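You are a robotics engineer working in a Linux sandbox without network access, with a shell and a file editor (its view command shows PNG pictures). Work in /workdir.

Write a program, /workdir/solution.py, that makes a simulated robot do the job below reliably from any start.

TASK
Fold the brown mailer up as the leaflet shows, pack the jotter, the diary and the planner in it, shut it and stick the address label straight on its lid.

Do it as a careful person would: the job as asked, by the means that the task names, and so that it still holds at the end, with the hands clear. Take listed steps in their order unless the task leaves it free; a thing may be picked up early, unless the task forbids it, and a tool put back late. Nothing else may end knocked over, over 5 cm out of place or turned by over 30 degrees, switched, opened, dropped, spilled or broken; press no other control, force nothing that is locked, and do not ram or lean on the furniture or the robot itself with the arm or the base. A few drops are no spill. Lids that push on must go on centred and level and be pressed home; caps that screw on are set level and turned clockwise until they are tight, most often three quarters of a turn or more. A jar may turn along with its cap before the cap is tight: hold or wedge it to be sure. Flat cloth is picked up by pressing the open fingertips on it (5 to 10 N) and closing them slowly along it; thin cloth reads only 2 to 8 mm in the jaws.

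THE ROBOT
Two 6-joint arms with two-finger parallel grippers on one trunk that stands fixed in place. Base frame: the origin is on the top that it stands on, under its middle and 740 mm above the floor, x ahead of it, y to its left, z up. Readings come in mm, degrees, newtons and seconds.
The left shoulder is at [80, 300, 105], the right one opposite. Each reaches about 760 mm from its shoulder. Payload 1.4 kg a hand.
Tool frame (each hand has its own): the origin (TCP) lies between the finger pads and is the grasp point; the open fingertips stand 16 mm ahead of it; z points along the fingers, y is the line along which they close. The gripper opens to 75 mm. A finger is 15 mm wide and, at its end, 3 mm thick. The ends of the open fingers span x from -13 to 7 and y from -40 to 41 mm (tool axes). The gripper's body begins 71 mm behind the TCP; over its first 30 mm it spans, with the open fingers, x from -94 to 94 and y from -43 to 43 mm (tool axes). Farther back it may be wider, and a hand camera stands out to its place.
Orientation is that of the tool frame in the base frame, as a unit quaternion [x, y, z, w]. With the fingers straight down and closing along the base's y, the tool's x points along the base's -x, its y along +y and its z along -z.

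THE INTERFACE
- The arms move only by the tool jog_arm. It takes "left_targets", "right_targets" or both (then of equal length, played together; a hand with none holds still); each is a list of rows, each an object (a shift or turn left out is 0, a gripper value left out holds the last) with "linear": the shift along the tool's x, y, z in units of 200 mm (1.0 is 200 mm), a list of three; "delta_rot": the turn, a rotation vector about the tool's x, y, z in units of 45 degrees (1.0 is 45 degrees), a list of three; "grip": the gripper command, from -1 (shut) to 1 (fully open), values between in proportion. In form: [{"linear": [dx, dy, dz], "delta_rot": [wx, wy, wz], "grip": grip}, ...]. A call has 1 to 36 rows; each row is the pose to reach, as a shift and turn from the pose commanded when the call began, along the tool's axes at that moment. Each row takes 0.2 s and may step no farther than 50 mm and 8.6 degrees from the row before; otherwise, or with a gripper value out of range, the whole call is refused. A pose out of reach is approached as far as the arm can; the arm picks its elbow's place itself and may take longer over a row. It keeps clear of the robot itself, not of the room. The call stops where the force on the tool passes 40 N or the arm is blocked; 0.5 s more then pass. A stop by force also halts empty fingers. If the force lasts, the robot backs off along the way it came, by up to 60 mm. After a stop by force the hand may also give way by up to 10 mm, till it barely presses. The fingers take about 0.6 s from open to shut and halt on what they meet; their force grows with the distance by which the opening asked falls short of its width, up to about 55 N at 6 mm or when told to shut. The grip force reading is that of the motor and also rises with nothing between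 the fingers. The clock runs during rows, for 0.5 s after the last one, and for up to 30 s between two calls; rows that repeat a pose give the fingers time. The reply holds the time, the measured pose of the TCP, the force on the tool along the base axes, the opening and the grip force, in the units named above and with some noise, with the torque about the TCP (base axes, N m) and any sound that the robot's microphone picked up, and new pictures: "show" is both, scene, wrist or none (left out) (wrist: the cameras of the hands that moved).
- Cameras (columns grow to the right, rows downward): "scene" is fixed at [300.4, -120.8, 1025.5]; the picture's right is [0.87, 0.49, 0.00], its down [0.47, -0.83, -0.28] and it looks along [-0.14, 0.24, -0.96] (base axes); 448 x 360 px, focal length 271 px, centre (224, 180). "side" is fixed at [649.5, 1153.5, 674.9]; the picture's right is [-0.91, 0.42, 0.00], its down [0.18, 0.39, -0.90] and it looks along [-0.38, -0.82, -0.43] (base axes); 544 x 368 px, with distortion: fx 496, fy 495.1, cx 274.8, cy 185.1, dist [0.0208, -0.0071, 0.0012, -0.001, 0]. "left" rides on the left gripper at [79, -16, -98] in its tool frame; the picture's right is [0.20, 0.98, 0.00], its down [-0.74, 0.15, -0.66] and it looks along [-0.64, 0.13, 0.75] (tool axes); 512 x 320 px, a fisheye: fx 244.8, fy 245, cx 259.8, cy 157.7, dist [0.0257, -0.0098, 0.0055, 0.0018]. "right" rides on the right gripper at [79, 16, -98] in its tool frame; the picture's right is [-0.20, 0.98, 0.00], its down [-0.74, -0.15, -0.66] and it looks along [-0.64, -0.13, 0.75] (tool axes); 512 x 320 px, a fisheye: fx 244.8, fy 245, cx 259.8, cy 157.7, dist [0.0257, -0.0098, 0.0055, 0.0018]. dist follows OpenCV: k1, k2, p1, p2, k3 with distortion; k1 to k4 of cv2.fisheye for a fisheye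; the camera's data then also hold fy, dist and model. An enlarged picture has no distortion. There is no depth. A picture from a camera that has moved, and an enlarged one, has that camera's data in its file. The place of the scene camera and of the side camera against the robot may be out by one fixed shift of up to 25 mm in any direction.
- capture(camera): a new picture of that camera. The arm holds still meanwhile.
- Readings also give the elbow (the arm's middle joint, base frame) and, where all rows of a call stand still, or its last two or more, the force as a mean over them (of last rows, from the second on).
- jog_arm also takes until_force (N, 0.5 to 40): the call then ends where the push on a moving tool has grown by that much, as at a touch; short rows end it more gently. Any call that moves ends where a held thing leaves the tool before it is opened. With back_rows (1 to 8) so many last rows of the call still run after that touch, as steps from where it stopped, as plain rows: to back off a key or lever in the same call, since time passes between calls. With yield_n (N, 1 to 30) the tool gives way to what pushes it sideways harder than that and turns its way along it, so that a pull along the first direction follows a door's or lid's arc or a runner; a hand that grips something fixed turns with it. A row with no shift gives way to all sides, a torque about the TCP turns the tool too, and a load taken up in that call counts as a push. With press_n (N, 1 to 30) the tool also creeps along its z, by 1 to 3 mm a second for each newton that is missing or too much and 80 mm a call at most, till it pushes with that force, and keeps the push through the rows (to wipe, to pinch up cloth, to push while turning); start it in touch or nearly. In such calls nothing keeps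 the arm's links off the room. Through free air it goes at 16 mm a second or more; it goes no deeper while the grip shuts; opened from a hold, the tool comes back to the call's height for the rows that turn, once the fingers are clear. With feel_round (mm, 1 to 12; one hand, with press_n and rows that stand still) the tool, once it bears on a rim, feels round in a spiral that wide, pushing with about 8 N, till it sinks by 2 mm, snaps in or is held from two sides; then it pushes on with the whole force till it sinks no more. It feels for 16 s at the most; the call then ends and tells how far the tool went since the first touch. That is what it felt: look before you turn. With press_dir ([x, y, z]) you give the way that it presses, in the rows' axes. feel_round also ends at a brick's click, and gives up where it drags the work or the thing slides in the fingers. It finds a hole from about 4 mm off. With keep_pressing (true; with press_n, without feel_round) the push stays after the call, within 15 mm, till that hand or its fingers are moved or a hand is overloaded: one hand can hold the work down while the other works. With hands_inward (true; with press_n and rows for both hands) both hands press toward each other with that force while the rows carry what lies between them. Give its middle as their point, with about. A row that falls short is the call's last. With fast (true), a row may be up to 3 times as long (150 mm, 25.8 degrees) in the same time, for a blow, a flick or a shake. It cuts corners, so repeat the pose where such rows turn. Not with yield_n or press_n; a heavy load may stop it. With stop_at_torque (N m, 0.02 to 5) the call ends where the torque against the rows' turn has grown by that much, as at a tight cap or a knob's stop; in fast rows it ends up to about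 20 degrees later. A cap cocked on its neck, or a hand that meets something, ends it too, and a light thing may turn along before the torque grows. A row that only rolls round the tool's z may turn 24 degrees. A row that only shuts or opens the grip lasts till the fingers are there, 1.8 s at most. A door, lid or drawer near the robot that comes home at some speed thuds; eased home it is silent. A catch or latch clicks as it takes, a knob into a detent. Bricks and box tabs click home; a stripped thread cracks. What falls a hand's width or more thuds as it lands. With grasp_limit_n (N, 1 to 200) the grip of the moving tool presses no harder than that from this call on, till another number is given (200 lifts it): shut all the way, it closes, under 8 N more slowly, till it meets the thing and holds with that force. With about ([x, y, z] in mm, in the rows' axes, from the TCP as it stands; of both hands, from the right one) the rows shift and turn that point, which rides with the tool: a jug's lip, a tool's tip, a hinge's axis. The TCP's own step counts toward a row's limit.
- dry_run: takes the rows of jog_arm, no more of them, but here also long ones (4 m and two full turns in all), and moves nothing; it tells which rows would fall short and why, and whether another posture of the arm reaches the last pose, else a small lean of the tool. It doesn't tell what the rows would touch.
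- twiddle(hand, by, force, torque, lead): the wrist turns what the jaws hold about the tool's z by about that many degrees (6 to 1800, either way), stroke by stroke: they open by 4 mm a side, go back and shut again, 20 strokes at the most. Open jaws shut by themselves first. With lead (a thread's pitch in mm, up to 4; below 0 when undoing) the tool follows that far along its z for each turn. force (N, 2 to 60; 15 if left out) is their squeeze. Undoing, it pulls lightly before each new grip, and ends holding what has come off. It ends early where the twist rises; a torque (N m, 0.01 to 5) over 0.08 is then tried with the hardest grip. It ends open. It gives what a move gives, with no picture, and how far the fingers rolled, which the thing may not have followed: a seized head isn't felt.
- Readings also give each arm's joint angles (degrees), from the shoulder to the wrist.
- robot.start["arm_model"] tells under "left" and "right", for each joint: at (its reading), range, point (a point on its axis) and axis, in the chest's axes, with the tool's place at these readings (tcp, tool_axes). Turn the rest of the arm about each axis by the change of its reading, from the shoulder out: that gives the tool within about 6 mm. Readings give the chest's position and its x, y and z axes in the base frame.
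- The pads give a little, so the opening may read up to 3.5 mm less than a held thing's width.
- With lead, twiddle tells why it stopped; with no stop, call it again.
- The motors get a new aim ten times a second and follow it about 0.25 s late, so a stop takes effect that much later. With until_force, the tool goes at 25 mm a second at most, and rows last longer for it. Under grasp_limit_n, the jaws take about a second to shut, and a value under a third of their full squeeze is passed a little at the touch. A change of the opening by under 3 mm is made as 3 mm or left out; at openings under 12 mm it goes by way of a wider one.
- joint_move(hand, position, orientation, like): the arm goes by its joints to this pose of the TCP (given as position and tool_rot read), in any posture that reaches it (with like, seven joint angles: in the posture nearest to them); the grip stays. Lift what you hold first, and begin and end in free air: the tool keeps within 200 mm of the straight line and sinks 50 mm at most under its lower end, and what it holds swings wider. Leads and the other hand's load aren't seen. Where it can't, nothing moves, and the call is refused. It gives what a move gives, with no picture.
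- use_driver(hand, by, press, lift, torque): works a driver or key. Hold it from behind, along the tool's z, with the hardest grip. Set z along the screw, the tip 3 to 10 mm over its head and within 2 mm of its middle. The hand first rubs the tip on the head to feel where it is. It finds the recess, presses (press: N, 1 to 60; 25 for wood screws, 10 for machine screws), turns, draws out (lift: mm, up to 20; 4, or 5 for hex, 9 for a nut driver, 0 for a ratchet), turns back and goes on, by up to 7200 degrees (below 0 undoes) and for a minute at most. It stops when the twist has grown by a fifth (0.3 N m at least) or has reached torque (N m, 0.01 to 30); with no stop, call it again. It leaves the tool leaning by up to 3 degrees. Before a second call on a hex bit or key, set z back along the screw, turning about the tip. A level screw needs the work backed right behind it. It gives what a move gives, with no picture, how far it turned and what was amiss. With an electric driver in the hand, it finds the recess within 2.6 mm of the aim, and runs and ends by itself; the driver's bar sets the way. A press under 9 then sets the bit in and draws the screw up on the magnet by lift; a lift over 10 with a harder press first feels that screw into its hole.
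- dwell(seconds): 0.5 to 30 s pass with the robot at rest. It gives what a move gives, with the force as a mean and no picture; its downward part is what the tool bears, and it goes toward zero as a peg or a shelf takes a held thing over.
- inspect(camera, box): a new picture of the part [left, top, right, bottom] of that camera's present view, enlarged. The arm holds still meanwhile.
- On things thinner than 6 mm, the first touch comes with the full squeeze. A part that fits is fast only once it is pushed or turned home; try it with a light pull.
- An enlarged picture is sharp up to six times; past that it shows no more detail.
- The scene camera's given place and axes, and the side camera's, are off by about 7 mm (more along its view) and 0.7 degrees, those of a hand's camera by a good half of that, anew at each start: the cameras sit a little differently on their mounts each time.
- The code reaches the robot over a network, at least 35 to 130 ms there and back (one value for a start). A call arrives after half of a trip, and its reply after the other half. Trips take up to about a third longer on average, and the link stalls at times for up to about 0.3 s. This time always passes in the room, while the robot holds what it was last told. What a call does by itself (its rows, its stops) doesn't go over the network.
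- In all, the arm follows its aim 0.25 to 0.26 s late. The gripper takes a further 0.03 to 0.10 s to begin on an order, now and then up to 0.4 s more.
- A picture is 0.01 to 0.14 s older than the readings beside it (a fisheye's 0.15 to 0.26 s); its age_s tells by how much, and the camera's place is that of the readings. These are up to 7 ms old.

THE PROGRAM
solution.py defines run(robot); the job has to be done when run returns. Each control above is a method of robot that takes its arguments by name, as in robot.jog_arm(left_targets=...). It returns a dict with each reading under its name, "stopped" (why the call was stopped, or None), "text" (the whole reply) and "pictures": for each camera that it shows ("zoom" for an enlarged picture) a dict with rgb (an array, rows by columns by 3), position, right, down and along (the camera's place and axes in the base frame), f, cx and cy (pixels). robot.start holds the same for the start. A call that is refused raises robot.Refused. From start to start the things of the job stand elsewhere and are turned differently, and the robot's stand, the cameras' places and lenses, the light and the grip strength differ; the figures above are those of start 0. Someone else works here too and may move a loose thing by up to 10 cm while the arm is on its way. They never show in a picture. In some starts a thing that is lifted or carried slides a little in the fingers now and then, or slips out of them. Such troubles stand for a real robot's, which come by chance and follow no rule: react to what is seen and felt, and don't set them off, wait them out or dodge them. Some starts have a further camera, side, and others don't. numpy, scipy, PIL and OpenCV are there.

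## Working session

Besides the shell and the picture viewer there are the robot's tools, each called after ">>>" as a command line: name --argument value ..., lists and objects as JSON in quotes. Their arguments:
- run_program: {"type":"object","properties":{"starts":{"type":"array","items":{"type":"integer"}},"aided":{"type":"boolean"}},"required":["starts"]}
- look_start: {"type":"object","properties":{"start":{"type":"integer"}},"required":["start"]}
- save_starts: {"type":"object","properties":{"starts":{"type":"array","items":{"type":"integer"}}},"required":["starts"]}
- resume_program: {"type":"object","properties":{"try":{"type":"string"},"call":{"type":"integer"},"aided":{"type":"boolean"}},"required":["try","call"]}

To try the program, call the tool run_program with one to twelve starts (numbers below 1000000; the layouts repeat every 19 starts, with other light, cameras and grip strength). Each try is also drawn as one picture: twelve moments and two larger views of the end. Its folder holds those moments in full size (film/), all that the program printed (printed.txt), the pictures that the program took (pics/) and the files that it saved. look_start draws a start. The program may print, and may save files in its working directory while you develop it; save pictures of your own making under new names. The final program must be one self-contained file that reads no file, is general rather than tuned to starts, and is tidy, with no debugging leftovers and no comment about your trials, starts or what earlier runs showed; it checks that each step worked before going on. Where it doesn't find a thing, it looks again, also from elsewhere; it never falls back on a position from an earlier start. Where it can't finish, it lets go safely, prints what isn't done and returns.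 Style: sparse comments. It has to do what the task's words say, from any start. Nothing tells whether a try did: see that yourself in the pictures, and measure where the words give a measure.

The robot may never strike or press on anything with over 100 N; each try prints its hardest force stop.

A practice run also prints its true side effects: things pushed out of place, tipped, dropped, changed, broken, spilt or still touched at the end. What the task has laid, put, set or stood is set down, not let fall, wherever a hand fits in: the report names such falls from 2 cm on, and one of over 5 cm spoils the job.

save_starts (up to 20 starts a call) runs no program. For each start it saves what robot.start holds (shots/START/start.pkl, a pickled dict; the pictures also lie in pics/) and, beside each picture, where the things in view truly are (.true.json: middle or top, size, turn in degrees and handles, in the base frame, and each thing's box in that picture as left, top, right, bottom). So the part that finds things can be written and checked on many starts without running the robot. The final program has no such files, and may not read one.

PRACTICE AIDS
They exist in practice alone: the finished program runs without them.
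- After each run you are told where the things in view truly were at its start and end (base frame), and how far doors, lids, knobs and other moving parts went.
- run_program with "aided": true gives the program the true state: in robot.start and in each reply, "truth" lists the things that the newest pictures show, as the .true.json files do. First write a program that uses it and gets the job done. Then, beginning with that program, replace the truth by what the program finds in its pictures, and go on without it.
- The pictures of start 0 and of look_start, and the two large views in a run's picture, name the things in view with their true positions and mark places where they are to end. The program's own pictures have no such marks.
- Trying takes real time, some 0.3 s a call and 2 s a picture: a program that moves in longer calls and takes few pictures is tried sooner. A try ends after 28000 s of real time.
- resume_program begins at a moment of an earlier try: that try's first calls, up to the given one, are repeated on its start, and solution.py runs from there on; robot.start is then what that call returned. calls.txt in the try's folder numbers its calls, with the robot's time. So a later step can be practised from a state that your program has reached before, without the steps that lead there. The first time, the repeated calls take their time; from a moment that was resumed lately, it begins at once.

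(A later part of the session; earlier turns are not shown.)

```bash
cd /workdir && sed -n 400,761p src/job.py
```

```text
        self.look(name)
        self.wait(20)
        arm.follow([at(a) for a in range(155, 49, -15)])
        arm.withdraw(70)
        self.folds[name] = 90
        self.look(name)

    def right_back(self, s):
        """Folding its ear has pushed the back wall outward: a push on the wing sets it upright again."""
        arm = self.right

        def at(a, off):
            p = apply(panel(self.M, 'back', back=a), (-190, s * 122, -off))
            return tip_at(p, self.M[:3, :3] @ (toward(70, 50, 45) if s < 0 else toward(-90, 62, 45)))

        self.move_box(flat_pose(275, 145, 5) if s < 0 else flat_pose(275, 150, 170))
        self.look('back', 'lid')
        start = at(self.folds['back'] - 8, 9)
        arm.travel(start @ pose((0, 0, -45)), 0)
        arm.line(start, at(80, 3), at(97, 3), step=10, hold=3)
        self.look('back', 'lid')
        arm.line(at(76, 9), at(76, 9) @ pose((0, 0, -45)))
        self.folds['back'] = 86
        self.look('back', 'lid')
        if s < 0:
            self.rest(arm)
            self.move_box(flat_pose(265, 155, -35))
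        self.regrip(90)

    def raise_flap(self, s):
        """The left hand tips the box so that the right fingers get under the side flap and lift it."""
        arm, M = self.right, flat_pose(275, 145, 5) if s < 0 else flat_pose(275, 160, 182)

        def at(u, z, lean):
            return M @ tip_at((0, s * (98 + u), z), rot(EX, -s * lean) @ aim(-EZ, x=s * EX))

        self.move_box(M, M @ hinge(vec(0, -s * (236 if s < 0 else 100), 0), s * EX, 11 if s < 0 else 14))
        self.look(tilted=True)
        arm.travel(at(170, 60, 58), 0)
        arm.line(at(165, 36, 58), at(100, 34, 58), step=10)
        self.move_box(M, lift=0)
        arc = [at(105 * math.cos(a), 105 * math.sin(a), 60 - 6 * a) for a in np.radians(range(23, 96, 6))]
        arm.follow(arc, hold=15)
        arm.follow(arc[:1:-2] + [at(125, 80, 58)])
        self.folds['outer' + SIGN[s]] = 50
        self.look('outer' + SIGN[s])

    def roll_side(self, s):
        self.look('outer' + SIGN[s])
        arm, M, tag = self.right, level(self.M), SIGN[s]

        def at(u, z, lean, width):
            R = rot(EX, -s * lean) @ rot(EY, np.interp(lean, (15, 58), (19, 30))) @ aim(-EZ, x=EX)
            return M @ tip_at((6, s * (98 + u), z), R, (-2, -s * np.sign(R[1, 1]) * width / 2, 16))

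        def rolled(phi):
            c, n = math.cos(math.radians(phi)), math.sin(math.radians(phi))
            inner = vec(-6.5 * phi / 180, 66.8) + np.interp(phi, (40, 150), (30, 44)) * vec(-n, c) + 1.5 * vec(c, n)
            span = inner - vec(1.5, np.interp(phi, (45, 90, 135, 180), (45, 42, 33, 22.8)))
            width = float(np.linalg.norm(span))
            return at(*inner, min(58, heading(span * (-1, 1))), width), width

        arc = [at(105 * math.cos(a), 105 * math.sin(a), 58 - 5 * a, 0) for a in np.radians(range(35, 96, 6))]
        arm.travel(arc[0], 0)
        arm.follow(arc, hold=1)
        self.folds['outer' + tag], self.heard = 88, ''
        widths = [10, 20, 30, 40, 50, 52, 52]
        arm.follow([at(-9, 104 - w / 8, 50 + w / 8, w) for w in widths], widths)
        for first, squeeze in ((20, 12), (165, 17), (145, 12), (165, 20)):
            arm.follow(*zip(*map(rolled, range(first, 181, 5))), grasp_limit_n=200)
            arm.grip(0)
            arm.grip(0, grasp_limit_n=squeeze, hold=3)
            with suppress(Trouble):
                arm.line(shift(arm.goal, (0, 0, -18)), step=2, hold=1)
            arm.grip(20, grasp_limit_n=200)
            if 'click' in self.heard:
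                break
        self.folds.update({'outer' + tag: 90, 'top' + tag: 80, 'inner' + tag: 99, 'front': 89, 'back': 88})
        arm.line(shift(arm.goal, (0, 0, 88)))
        self.let_go()
        self.look('back', 'lid')

    def set_for_packing(self):
        self.rest(self.right)
        self.jaws = 29
        self.look('front', 'back', 'lid')
        self.take_front(-70, 15, 88)
        self.move_box(flat_pose(275, 80, -155))
        self.let_go()
        self.rest(self.left)

    def pack(self, name, layer):
        for _ in range(6):
            self.rest(self.right)
            self.look('back', 'lid')
            place = level(self.M) @ flat_pose(3, 0, 0, CARD + BOOK[2] * layer + 1)
            arm, G = self.sight_book(name)
            if arm is self.left or G[2, 2] > -0.99:
                self.park(name)
                continue
            self.carry_book(name, arm, G, place, 85, -55 * place[:2, 0])
            if gap(arm.T, place)[0] < 160:
                T = spot_book(self.eyes.hand(arm), name, place, 60, 0.35)
                self.note('packed', name, spot_book.score, T is not None and where(inv(place) @ T))
                if T is not None:
                    self.books[name] = T
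                    if (np.abs(apply(inv(place) @ T, [(x, y, 0) for x in (-27, 27) for y in (-43, 43)])).max(0) < (52, 76, 9)).all():
                        return
        raise Trouble(f'the {name} is not packed')

    def fold_tuck(self):
        arm = self.right
        self.rest(arm)
        self.look('front', 'back', 'lid')
        self.take_front(-70, 15, 88)
        self.move_box(flat_pose(275, 150, 152))
        self.bear_down()
        self.look('back', 'lid')

        def at(a, lid):
            K = crease_frame(self.M, {**self.folds, 'lid': lid}, 'tuck')
            return K @ pose(R=rot(EZ, a)) @ pose((38, 0, 73), rot(EY, -85) @ aim(-EX, y=EY))

        lid = self.folds['lid']
        arm.travel(at(0, lid) @ pose((0, 0, -45)), 50)
        arm.line(at(0, lid), step=10)
        if arm.grip(0) < 1:
            raise Trouble('the tuck is not between the fingers')
        arm.follow([at(a, np.interp(a, (60, 130), (lid, -24))) for a in range(5, 136, 5)])
        self.look('tuck')
        self.wait(15)
        arm.follow([at(a, np.interp(a, (80, 130), (6, -24))) for a in range(130, 79, -5)])
        arm.grip(30)
        arm.withdraw(50)
        self.folds.update(tuck=76, lid=0)

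    def squeeze(self, name, start, radius, station, tilt, flip, most):
        """One finger brings the panel round, the other backs the lid, until the two lie flat on each other."""
        arm = self.right
        self.look('back', 'lid', name)
        K = crease_frame(self.M, self.folds, name)

        def at(a):
            r = np.interp(a, (60, 170), radius)
            tip = rot(EZ, a) @ vec(r, -1.5, 0)
            span = tip + vec(np.interp(a, (45, 90, 135, 180), (22, 25, 32, r)), 1.5, 0)
            width, lean = min(float(np.linalg.norm(span)), 68), min(most, 90 - heading(span))
            R = rot(EZ, -lean) @ rot(EY, tilt) @ aim(-EX, y=flip * EY)
            return K @ tip_at(tip + station * EZ, R, (-2, flip * width / 2, 16)), width

        def sweep(angles, **how):
            arm.follow(*map(list, zip(*map(at, angles))), **how)

        G, width = at(start)
        arm.travel(G @ pose((0, 0, -45)), width)
        arm.line(G, step=10)
        sweep(range(start, 66, 5), hold=1) if start < 30 else None
        self.look(name)
        sweep(range(max(start, 65), 176, 5), hold=2)
        arm.grip(0)
        self.look(name)
        self.wait(25)
        sweep(range(170, 69, -10), hold=1)
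        arm.withdraw(60)
        self.folds[name] = 104
        self.look('back', 'lid', name)

    def fold_wing(self, s):
        self.rest(self.right)
        if s > 0:
            self.let_go()
            self.look('front', 'back', 'lid')
            self.take_front(1, 0, 88)
            self.move_box(flat_pose(280, 140, 135))
        else:
            self.move_box(flat_pose(290, 130, 75), flat_pose(275, 145, 10))
        self.bear_down()
        self.squeeze('wing' + SIGN[s], -22, (47, 32), -s * 180, 5 if s > 0 else -9, s, 42 if s > 0 else 56)

    def set_for_closing(self):
        self.rest(self.right)
        self.move_box(flat_pose(292, 150, 25))
        self.let_go()

    def shut(self):
        """One finger swings the lid down while the other keeps the tuck bent in."""
        arm = self.left
        self.look('back', 'lid', 'tuck')
        rest = self.folds['lid']

        def at(lid, tuck=114, width=None):
            K = crease_frame(self.M, {**self.folds, 'lid': lid}, 'tuck')
            lean = np.interp(lid, (5, 68, 78, 96), (30, 41, 66, 100)) + 0.42 * (114 - tuck)
            tip, out = vec(0.25 * (114 - tuck) - 36, -1.5, 0), rot(EZ, tuck) @ -EY
            width = width or (1.5 - out @ tip) / (out @ rot(EZ, -lean) @ EY)
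            tip -= np.interp(tuck, (66, 85), (0, 6)) * np.interp(lid, (50, 70), (1, 0.3)) * rot(EZ, -25) @ EX
            return K @ tip_at(tip, rot(EZ, -lean) @ rot(EY, -33) @ aim(-EX, y=EY), (-2, -width / 2, 16)), width

        def play(steps, **how):
            arm.follow(*map(list, zip(*steps)), **how)

        G, width = at(rest - 3, 64, 75)
        arm.travel(G @ pose((0, 0, -40)), width)
        arm.line(G, step=10)
        self.look('lid')
        play([at(rest + (a - 66) / 5, a) for a in range(66, 115, 3)], hold=1)
        self.look('lid')
        play(map(at, range(12, 69, 3)))
        self.look('lid')
        play(map(at, range(68, 79, 2)))
        self.look('lid')
        play([at(a, width=46) for a in range(80, 97, 2)], hold=3)
        self.look('lid')
        self.wait(20)
        arm.line(shift(arm.goal, (0, 0, 15)), step=3)
        self.look('lid')
        arm.line(shift(arm.goal, (0, 0, 50)), step=8)
        self.look('lid')
        self.wait(10)
        self.look('lid')

    def find_label(self):
        arm = self.left

        def views():
            bench = [(x, y, 75) for x in (-40, 390) for y in (370, 700)]
            yield self.eyes.scene(bench)
            arm.travel(pose((330, 200, 210), toward(-20, 30)))
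            yield self.eyes.scene(bench)
            yield from self.vantages(arm, [(330, 480), (200, 560)])

        for view in views():
            T = spot_label(view, flat_pose(190, 560, 0, 75), 210, 60, [FEEDER], 0.5)
            if T is not None:
                self.label = T
                self.note('label', spot_label.score, self.label_error())
                return
        raise Trouble('the label is not to be seen')

    def label_grasp(self):
        """The flattest pinch of the label's free corner: the fingers' azimuth, and the hand's pose on the label."""
        def worth(az, dip):
            G = self.label @ label_pinch(az, dip)
            return min(self.room(self.left, [G @ pose((0, 0, -35)), G, shift(G, (0, 0, 70))], 24), 3) * 10 - dip - az / 10

        return max(((az, dip) for az in range(80, 151, 5) for dip in range(10, 31, 3)), key=lambda p: worth(*p))

    def turn_box(self):
        """Pushes the shut box round to where the left hand can lay the label on it."""
        self.find_label()
        arm, az = self.left, self.label_grasp()[0]

        def turned(a):
            return level(self.M) @ hinge(vec(0, -113 * np.sign(a), 0), EZ, a)

        def worth(a):
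            G = turned(a) @ LABEL_PLACE @ label_pinch(az, 28, 8)
            return min(self.room(arm, [G, G @ pose((0, 0, -30)), shift(G, (0, 0, 45))], 12), 20) - abs(a) / 5

        for _ in range(5):
            self.look()
            turn = max(range(-60, 61, 3), key=worth)
            self.note('turn', turn, worth(turn), worth(0))
            if worth(0) > worth(turn) - 6:
                return
            places = [level(self.M) @ flat_pose(16, 0, 0)] + [turned(a) for a in np.linspace(0, turn + 3 * np.sign(turn), 8)]
            ways = [[T @ tip_at((64, np.sign(turn) * 80, 45), toward(180, 12, roll)) for T in places] for roll in (90, 135, 180, -135, -90)]
            path = max(ways, key=lambda way: self.room(arm, way + [shift(way[-1], (0, 0, 45))], 0))
            arm.travel(arm.eased(shift(path[0], (0, 0, 45))), 0)
            arm.line(*path, step=8, hold=2)
            self.M = places[-1]
            away = shift(path[-1], 14 * self.M[:3, 0])
            arm.line(away, arm.eased(shift(away, (0, 0, 50))))

    def pick_label(self):
        arm = self.left
        for _ in range(4):
            was = self.label
            arm.travel(shift(was @ label_pinch(*self.label_grasp()), (0, 0, 70)), 24)
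            T = spot_label(self.eyes.hand(arm), was, 30, 12, [FEEDER], 0.4)
            if T is None:
                self.find_label()
                continue
            self.label = T
            self.note('label close', spot_label.score, self.label_error())
            if gap(was, T)[0] > 15:
                continue
            self.pinch = az, dip = self.label_grasp()
            G = T @ label_pinch(az, dip)
            arm.travel(shift(G @ pose((0, 0, -35)), (0, 0, 12)))
            arm.line(G @ pose((0, 0, -30)), G, step=8)
            arm.settle()
            arm.grip(0)
            arm.line(shift(G, (0, 0, 20)), step=3)
            arm.line(shift(G, 20 * T[:3, 0] + (0, 0, 70)), step=5)
            return

    def dab(self, arm, P, **how):
        arm.line(arm.goal, shift(P, (0, 0, 7)), shift(P, (0, 0, 1)), step=8)
        arm.follow([arm.goal] * 6, press_n=5, **how)
        arm.told = arm.shown

    def lay_label(self):
        """The right fingertips hold the label down while the left finger slides out from under it."""
        arm, other, az = self.left, self.right, self.pinch[0]
        self.look()
        L = level(self.M) @ LABEL_PLACE
        ahead = L[:3, :3] @ rot(EZ, az) @ EX
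        G = shift(L @ label_pinch(az, 28, 9), 7 * ahead)
        arm.travel(shift(G, (0, 0, 45)))
        arm.settle()
        arm.line(G, step=4)
        ways = [tip_at(apply(L, (-12, 12, 0)), toward(a, lean, roll)) for a in range(60, 151, 15) for lean in (15, 30) for roll in (0, 45)]
        P = max(ways, key=lambda P: self.room(other, [P, P @ pose((0, 0, -35))], 0))
        other.travel(P @ pose((0, 0, -40)), 0)
        self.dab(other, P, keep_pressing=True)
        arm.line(shift(G, (0, 0, 3)), width=12, hold=3)
        arm.line(shift(arm.goal, -30 * ahead), step=3)
        arm.line(shift(arm.goal, (0, 0, 40)))
        other.line(shift(P, (0, 0, 30)))
        self.rest(other)
        self.rest(arm)

    def press_label(self):
        arm = self.right
        self.look()
        L = level(self.M) @ LABEL_PLACE
        spots = [tip_at(apply(L, (x, y * (-1) ** i, 0)), toward(60, 15)) for i, x in enumerate(np.linspace(-34, 34, 5)) for y in (24, 8, -8, -24)]
        arm.travel(shift(spots[0], (0, 0, 35)), 0)
        for P in spots:
            self.dab(arm, P)
            arm.goal = shift(P, (0, 0, 7))
        arm.line(shift(arm.goal, (0, 0, 35)))
        self.rest(arm)
        self.look()

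    def steps(self):
        yield self.survey,
        yield self.clear_table,
        yield self.slide_blank,
        yield self.raise_front,
        yield self.set_front,
        yield self.raise_back,
        for s in (-1, 1):
            yield self.hold_for, s
            yield self.fold_ear, s, 'back'
            yield self.fold_ear, s, 'front'
            yield self.raise_flap, s
            yield self.right_back, s
            yield self.roll_side, s
        yield self.set_for_packing,
        for layer, name in enumerate(COVERS):
            yield self.pack, name, layer
        yield self.fold_tuck,
        yield self.fold_wing, 1
        yield self.fold_wing, -1
        yield self.set_for_closing,
        yield self.shut,
        yield self.turn_box,
        yield self.pick_label,
        yield self.lay_label,
        yield self.press_label,
```

```bash
cd /workdir && cat src/dev.py src/dev2.py src/eyes.py src/fit.py
```

```text
import pickle, io, os, time


class Recorder:
    def __init__(self, robot):
        self.r = robot
        self.start = robot.start
        self.Refused = robot.Refused
        self.log = [('start', {}, self.slim(robot.start))]
        self.last = robot.start
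        self.n = 0
        self.out = open('log.txt', 'w')

    def slim(self, r):
        r = dict(r)
        if r.get('pictures'):
            r['pictures'] = {c: {k: v for k, v in p.items() if k != 'rgb'} for c, p in r['pictures'].items()}
        return r

    def __getattr__(self, name):
        def call(**kw):
            self.n += 1
            r = getattr(self.r, name)(**kw)
            self.log.append((name, kw, self.slim(r)))
            self.last = r
            return r
        return call

    def say(self, *a):
        print(f'[{self.n + OFFSET}]', *[np.round(x, 1).tolist() if isinstance(x, np.ndarray) else round(x, 1) if isinstance(x, float) else x for x in a], file=self.out, flush=True)

    def close(self):
        pickle.dump(self.log, open('log.pkl', 'wb'))
        self.out.close()


def short_truth(r):
    out = []
    for t in r.get('truth', []):
        n = t['name']
        if n == 'brown mailer':
            out.insert(0, f"M{[int(v) for v in t['centre']]} yaw{t['yaw']:.0f} tilt{t['tilt']}")
        elif n.startswith('brown mailer') and 'now' in t:
            if abs(t['now']) > 0.6:
                out.append(''.join(w[0] for w in n.split()[2:]).upper() + f"={t['now']:.0f}")
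    return ' '.join(out)
import base64, traceback
TRUE_NAMES = {'front wall': 'front', 'back wall': 'back', 'lid': 'lid', 'tuck': 'tuck', 'lid tuck': 'tuck', 'tuck flap': 'tuck'}
for _w, _s in (('right', '+'), ('left', '-')):
    for _a, _b in (('front ear', 'front ear'), ('back ear', 'back ear'), ('outer wall', 'outer'), ('wall top', 'top'), ('inner wall', 'inner'), ('lid wing', 'wing')):
        TRUE_NAMES[f'{_w} {_a}'] = _b + _s


def true_state(truth, M0, folds0):
    folds, lines, centre, yaw = dict(folds0), [], None, None
    for t in truth:
        n = t['name']
        if n == 'brown mailer':
            centre, yaw = np.array(t['centre']), t['yaw'] - 90
        elif n.startswith('brown mailer') and 'now' in t:
            k = TRUE_NAMES.get(n[13:]) or ('tuck' if 'tuck' in n else 'lid')
            folds[k] = t['now']
            lines.append((k, np.array(t['pivot']), np.array(t['axis'])))

    seen = [l[0] for l in lines]
    hidden = sorted({PANELS[k][0] for k in seen} | {PANELS[PANELS[k][0]][0] for k in seen if PANELS[k][0] != 'base'} - {'base'})
    hidden = [k for k in hidden if k not in seen and k != 'base']
    start = np.array([folds.get(k, 0.0) for k in hidden])

    def make(p):
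        folds.update(zip(hidden, start + p[6:]))
        return pose(p[:3], from_rotvec(p[3:6]) @ M0[:3, :3])

    def errors(p):
        M = make(p)
        P = panel_poses(M, folds)
        out = [0.01 * (p[:3] - M0[:3, 3]), 0.01 * p[3:6], 0.03 * p[6:]]
        if centre is not None:
            out.append(apply(M, (0, 0, 1.5)) - centre)
        for k, pivot, axis in lines:
            parent, point, a, _ = PANELS[k]
            a = P[parent][:3, :3] @ a
            out += [np.cross(apply(P[parent], (*point, 1.5)) - pivot, a), 80 * (a - axis)]
        return np.concatenate(out)
    fit = least_squares(errors, np.r_[M0[:3, 3], np.full(3 + len(hidden), 0.01)], loss='soft_l1')
    return make(fit.x), folds, seen + hidden



def brief(folds, names=None):
    return ' '.join(f"{''.join(w[0] for w in k.split())}{k[-1] if k[-1] in '+-' else ''}={v:.0f}".replace('t=', 'tk=') for k, v in folds.items() if abs(v) > 2 and (names is None or k in names))


def where(M):
    tilt = rotvec(level(M)[:3, :3].T @ M[:3, :3])
    return f'({M[0, 3]:.0f},{M[1, 3]:.0f},{M[2, 3]:.0f}) {wrap(yaw_of(M)):.0f} t{tilt[0]:.0f},{tilt[1]:.0f}'


class DevJob(Job):
    def __init__(self, robot):
        self.say, self.shots, self.gauge = robot.say, [], np.eye(4)
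        super().__init__(robot)

    def note(self, *a):
        self.say('#', *a)

    def call(self, name, **kw):
        r = super().call(name, **kw)
        if r.get('truth'):
            self.truth = r['truth']
        if name in ('jog_arm', 'joint_move'):
            extra = {k[:20]: str(v)[:90] for k, v in r.items() if not k.startswith(('left_', 'right_', 'stops so', 'stopped in', 'chest', 'text', 'truth', 'pictures', 'clock', 'left joints', 'right joints')) and v}
            for h in self.arms:
                if h.side + '_targets' in kw or kw.get('hand') == h.side:
                    self.say('!' if extra else h.side[0], r['clock'], np.round(h.T[:3, 3]).astype(int), 'e', np.round(h.T[:3, 3] - h.goal[:3, 3]).astype(int), round(gap(h.T, h.goal)[1]), 'F', np.round(h.force).astype(int), 'o', h.opening, extra or '')
        return r

    def thing(self, name):
        return next((t for t in self.truth if t['name'] == name), None)

    def survey(self):
        super().survey()
        self.eyes.scene()
        t = self.thing('brown mailer')
        self.gauge = self.M @ inv(flat_pose(*t['centre'][:2], t['yaw'] - 90))
        self.note('gauge', where(self.gauge))

    def book_error(self, name, T):
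        t = self.thing(name)
        return t and T is not None and where(inv(self.gauge @ flat_pose(*t['centre'][:2], t['yaw'])) @ T)

    def label_error(self):
        t = self.thing('address label')
        return t and where(inv(self.gauge @ flat_pose(*t['centre'][:2], t['yaw'] - 90, 75)) @ self.label)

    def look(self, *free, tilted=False):
        P = np.vstack([apply(T, CORNERS[n]) for n, T in panel_poses(self.M, self.folds).items()])
        view = self.eyes.scene(P)
        before = self.M, dict(self.folds)
        M, folds, names = true_state(self.truth, inv(self.gauge) @ self.M, self.folds)
        self.M, self.folds = self.gauge @ M, folds
        self.note('look', self.robot.n + OFFSET + 1, 'was', where(before[0]), 'is', where(self.M), brief(folds, names))
        self.shots.append(dict(n=self.robot.n + OFFSET + 1, stage=self.stage, T=view.T, clear=np.packbits(view.clear > .5), grey=self.eyes.grey['scene'], before=before, M=self.M, folds=dict(folds), names=names, free=free, tilted=tilted))

    KEEP = ('offsets', 'place', 'mount', 'told', 'goal', 'load', 'bears', 'shown', 'q', 'opening', 'force')

    def state(self):
        own = {k: v for k, v in self.__dict__.items() if k not in ('robot', 'start', 'left', 'right', 'arms', 'eyes', 'say', 'shots', 'reply', 'truth', 'feet')}
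        return pickle.dumps((own, [{k: getattr(a, k) for k in self.KEEP} for a in self.arms], self.eyes.scene_fix))

    def restore(self, data):
        own, arms, self.eyes.scene_fix = pickle.loads(data)
        self.__dict__.update(own)
        for a, d in zip(self.arms, arms):
            a.__dict__.update(d)


def run(robot):
    rec = Recorder(robot)
    saved, job = {}, None
    if RESUME:
        rec.start = pickle.loads(base64.b64decode(FIRST))
        for p in rec.start['pictures'].values():
            p['rgb'] = cv2.imdecode(p['rgb'], 1)
    try:
        job = DevJob(rec)
        if RESUME:
            job.restore(base64.b64decode(RESUME))
        for i, (step, *args) in enumerate(job.steps()):
            if i < BEGIN:
                continue
            saved[i] = (rec.n + OFFSET, job.state())
            if i >= END:
                break
            job.stage = step.__name__ + str(args or '')
            rec.say('#### stage', i, job.stage)
            step(*args)
        else:
            saved[i + 1] = (rec.n + OFFSET, job.state())
    except Exception:
        rec.say('#', traceback.format_exc()[-500:])
        print('EXC')
    finally:
        first = {k: v for k, v in rec.start.items() if k != 'truth'}
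        first['pictures'] = {c: {**p, 'rgb': cv2.imencode('.jpg', np.asarray(p['rgb']))[1]} for c, p in first['pictures'].items()}
        pickle.dump((saved, first, job.shots if job else []), open('ck.pkl', 'wb'))
        rec.close()
ARM_ERRORS = np.array([1, 1.5, 1.5, 2, 3, 4, 7, 7, 5, 0.5, 0.8, 3, 3, 7, 0.4, 0.4, 0.4])
SCENE_ERRORS = vec(15, 15, 18, 0.7, 0.7, 0.7)


class Eyes:
    def __init__(self, rig):
        self.rig, pictures = rig, rig.start['pictures']
        self.grey = {name: colour_cast(pic['rgb']) for name, pic in pictures.items()}
        self.wide, self.scene_fix = View(pictures['scene']), np.eye(4)
        self.cameras = {arm: inv(arm.shown) @ View(pictures[arm.side]).T for arm in rig.arms}
        self.fixed = np.vstack([[(0, 0, 10, 58)], [(0, 0, z, 38) for z in range(30, 800, 35)], *rig.columns.values()])

    def scene(self, points=None, border=25):
        """The scene camera's picture, enlarged around the points."""
        if points is None:
            pic = self.rig.call('capture', camera='scene')['pictures']['scene']
        else:
            uv = self.wide.project(points, self.scene_fix @ self.wide.T)
            size = vec(*self.wide.card.shape[::-1])
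            half = size * np.clip(((np.ptp(uv, axis=0) + border * self.wide.f / 500) / size).max(), 1 / 6, 1) / 2
            centre = np.clip((uv.min(0) + uv.max(0)) / 2, half, size - half)
            box = np.r_[centre - half, centre + half].round().astype(int).tolist()
            pic = self.rig.call('inspect', camera='scene', box=box)['pictures']['zoom']
        view = View(pic, self.grey['scene'])
        view.T = self.scene_fix @ view.given
        view.hide(np.vstack([self.fixed] + [arm.balls() + (0, 0, 0, 8) for arm in self.rig.arms]))
        return view

    def hand(self, arm):
        view = View(self.rig.call('capture', camera=arm.side)['pictures'][arm.side], self.grey[arm.side])
        view.arm, view.q, view.T = arm, arm.q, self.camera(arm, arm.q)
        own = moved(arm.T, hand_balls(arm.side, arm.opening)[:26]) + (0, 0, 0, 3)
        view.hide(np.vstack([self.fixed, own, arm.other.balls() + (0, 0, 0, 8)]))
        return view

    def camera(self, arm, q):
        return arm.forward(q) @ self.cameras[arm] @ arm.mount

    def viewpoints(self, arm, M, count):
        """Postures, as unlike as may be, in which the hand camera looks down at the blank."""
        angles = np.random.default_rng(0).uniform((0, 0, 0, 200, -70, -70), (360, 65, 360, 400, 70, 70), (20000, 6))
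        C = np.tile(np.eye(4), (len(angles), 1, 1))
        C[:, :3, :3] = Rot.from_euler('ZYZ', angles[:, :3], degrees=True).as_matrix() @ DOWN
        C[:, :3, 3] = M[:3, 3] + np.c_[angles[:, 4:], np.zeros(len(C))] - angles[:, 3:4] * C[:, :3, 2]
        T = C @ inv(self.cameras[arm])
        q, margin = arm.solve(T)
        q = q[(margin > 8) & (T[:, 2, 3] > 70) & (T[:, 2, 2] < 0) & (T[:, 0, 3] > 170) & (C[:, 2, 3] > 150)][:400]
        q = q[arm.clearance(q, self.rig.solids()) > 38]
        picked = [arm.q]
        for _ in range(min(count, len(q))):
            picked.append(q[np.linalg.norm((q[:, None] - picked) * (2, 1, 1, 1, 1, 0.5), axis=2).min(1).argmax()])
        todo, at = picked[1:], arm.q
        while todo:
            at = todo.pop(int(np.argmin([np.linalg.norm((p - at) * arm.SPEED) for p in todo])))
            yield arm.forward(at)

    def adjust(self, M, scene, sights, u):
        """Fits the errors of both arms and of the cameras so that all pictures of the flat blank agree."""
        def take(u):
            for arm, p in zip(self.rig.arms, u[:34].reshape(2, -1) * ARM_ERRORS):
                arm.offsets, arm.mount = p[:6], pose(p[11:14], from_rotvec(p[14:]))
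                arm.place = pose(arm.kin.foot + p[6:9], from_rotvec((*p[9:11], 0))) @ pose(-arm.kin.foot)
            self.scene_fix = nudged(scene.view.given, u[34:40] * SCENE_ERRORS) @ inv(scene.view.given)
            return M @ flat_pose(*u[40:] * self.freedom)

        def errors(u):
            poses = dict.fromkeys(PANELS, take(u))
            parts = [e.errors(self.camera(e.view.arm, e.view.q), poses) for e in sights]
            return np.concatenate([tamed(e, 2) / 5 for e in parts]
                                  + [tamed(scene.errors(self.scene_fix @ scene.view.given, poses), 1) / 1.5, u])

        u = descend(errors, u, 12, 0.002)
        return u, take(u)

    freedom = vec(50, 50, 10)

    def table_edge(self, views):
        """Where, ahead of the robot, all pictures show a straight border in the table's plane."""
        xs, ys = np.arange(280.0, 480.0), np.arange(-250.0, 500.0, 5)
        best = []
        for slant in np.linspace(-0.024, 0.024, 9):
            grid = np.stack(np.broadcast_arrays(xs[:, None] + slant * (ys - 100), ys, 0.0), -1)
            score = np.zeros(len(xs) - 4)
            for view in views:
                uv = view.project(grid)
                light, seen = view.sample(view.light, uv), view.sample(view.clear * (view.card < 0.3), uv) > 0.9
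                step = np.clip(light[4:] - light[:-4], -0.15, 0.15) * (seen[4:] & seen[:-4])
                score += np.abs(step.reshape(len(score), -1, 10).sum(2)).sum(1)
            best.append(((score - np.median(score)).max(), xs[score.argmax() + 2]))
        return max(best)[1]
def silhouette(view, C, M, folds, shrink):
    """The mailer as the camera at C would see it, in a picture made so many times smaller."""
    h, w = view.card.shape
    image = np.zeros((h, w), np.uint8)
    for name, T in panel_poses(M, folds).items():
        uv = np.clip(view.project(apply(T, CORNERS[name]), C), -2e3, 2e3)
        cv2.fillPoly(image, [np.round(uv * 16).astype(np.int32)], 255, cv2.LINE_AA, 4)
    return reduced(image, shrink).astype(np.float32) / 255


def reduced(image, shrink):
    return cv2.resize(image, None, fx=1 / shrink, fy=1 / shrink, interpolation=cv2.INTER_AREA)


def align(view, state, n, blurs=(20, 10, 4)):
    """Lays the silhouette on the brown in the picture. state(u) gives camera, mailer and folds for n unit errors."""
    u = np.zeros(n)
    for blur in blurs:
        shrink = max(2, blur // 2)
        card, clear = reduced(view.card, shrink), reduced(view.clear, shrink)

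        def errors(u):
            image = (silhouette(view, *state(u), shrink) - card) * clear
            return np.r_[cv2.GaussianBlur(image, (0, 0), blur / shrink).ravel() * shrink / 8, 0.5 * u]

        u = descend(errors, u, 8, 0.05 + blur / 100)
    return u


def descend(errors, u, rounds, step):
    e = errors(u)
    for _ in range(rounds):
        J = np.column_stack([(errors(u + d) - e) / step for d in step * np.eye(len(u))])
        move = -np.linalg.solve(J.T @ J, J.T @ e)
        trials = [(errors(u + k * move), k) for k in (0.5, 1, 2)]
        better, k = min(trials, key=lambda t: t[0] @ t[0])
        if better @ better >= e @ e:
            break
        u, e = u + k * move, better
        if np.abs(k * move).max() < 0.02:
            break
    return u


def overlap(view, C, M, folds):
    """How much of the mailer's silhouette is in sight, and how much of that is brown."""
    model = silhouette(view, C, M, folds, 2)
    seen = model * reduced(view.clear, 2)
    return seen.sum() / (model.sum() + 1), (seen * reduced(view.card, 2)).sum() / (seen.sum() + 1)


def first_card(poses, eye, P):
    """How far beyond each point the ray from the eye first meets card: below 0 in front of it, inf for none."""
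    rays = P - eye
    length = np.linalg.norm(rays, axis=1)
    nearest = np.full(len(P), np.inf)
    for name, T in poses.items():
        e, d = apply(inv(T), eye), rays @ T[:3, :3]
        t = (CARD / 2 - e[2]) / np.where(np.abs(d[:, 2]) < 1e-6, 1e-6, d[:, 2])
        hit = inside(PANELS[name][3], e + t[:, None] * d) & (t > 0)
        nearest = np.where(hit, np.minimum(nearest, (t - 1) * length), nearest)
    return nearest


class Edges:
    """The mailer's outline against what is not card, as expected in a view and as found there."""

    def __init__(self, view, C, M, folds, reach):
        self.view, eye, poses = view, C[:3, 3], panel_poses(M, folds)
        local, owner, P, N, along = [], [], [], [], []
        for i, (name, T) in enumerate(poses.items()):
            points, normals, _ = RIMS[name]
            e = apply(inv(T), eye)
            points = points + np.outer((((e - points) * normals).sum(1) > 0) != (e[2] > CARD / 2), CARD * EZ)
            local.append(points)
            owner += [i] * len(points)
            P.append(apply(T, points))
            N.append(normals @ T[:3, :3].T)
            along.append(np.cross(normals, EZ) @ T[:3, :3].T)
        local, owner, P, N, along = np.vstack(local), np.array(owner), np.vstack(P), np.vstack(N), np.vstack(along)
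        out = np.cross(along, P - eye)
        out *= (np.sign((out * N).sum(1)) / np.linalg.norm(out, axis=1))[:, None]
        keep = np.isinf(first_card(poses, eye, P + 2.5 * out)) & np.isinf(first_card(poses, eye, P + 6 * out))
        keep &= np.isfinite(first_card(poses, eye, P - 5 * out))
        uv = view.project(P, C)
        n = view.project(P + along, C) - uv
        n = n[:, ::-1] * (1, -1) / (np.linalg.norm(n, axis=1)[:, None] + 1e-9)
        scale = ((view.project(P + out, C) - uv) * n).sum(1)
        n *= np.sign(scale)[:, None]
        keep &= view.sample(view.clear, uv[:, None] + np.array([-4, 0, 4])[:, None] * n[:, None]).min(1) > 0.9
        self.expected, t = int(keep.sum()), np.arange(-reach - 2, reach + 2.1, 0.5)
        line = uv[:, None] + t[:, None] * n[:, None]
        brown = np.clip(view.sample(view.brown, line), -0.2, 1.3)
        drop, t = (brown[:, :-8] - brown[:, 8:]) * (view.sample(view.clear, line[:, 4:-4]) > 0.9), t[4:-4]
        at = (drop * (1 - 0.3 * (t / reach) ** 2)).argmax(1)
        peak = drop[np.arange(len(at)), at]
        weight = np.maximum(drop - 0.6 * peak[:, None], 0) * (np.abs(t - t[at, None]) < 3) + 1e-9
        keep &= peak > 0.35
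        self.found = (uv + ((weight * t).sum(1) / weight.sum(1))[:, None] * n)[keep]
        self.local, self.owner, self.normals, self.scale = local[keep], owner[keep], n[keep], np.abs(scale[keep])

    def errors(self, C, poses):
        """In pixels."""
        T = np.array(list(poses.values()))[self.owner]
        P = np.einsum('nij,nj->ni', T[:, :3, :3], self.local) + T[:, :3, 3]
        return ((self.view.project(P, C) - self.found) * self.normals).sum(1)


def tamed(e, scale):
    return np.sign(e) * scale * np.sqrt(np.log1p((e / scale) ** 2))


def refine(view, state, u, reaches=(8, 4, 3)):
    for reach in reaches:
        edges = Edges(view, *state(u), reach)

        def errors(u):
            C, M, folds = state(u)
            return np.r_[tamed(edges.errors(C, panel_poses(M, folds)), reach / 4) / 2, u]

        u = descend(errors, u, 5, 0.002)
    C, M, folds = state(u)
    edges.good = int((np.abs(edges.errors(C, panel_poses(M, folds))) < 1.3).sum())
    return u, edges


def nudged(T, u):
    return pose(T[:3, 3] + u[:3], from_rotvec(u[3:]) @ T[:3, :3])
```

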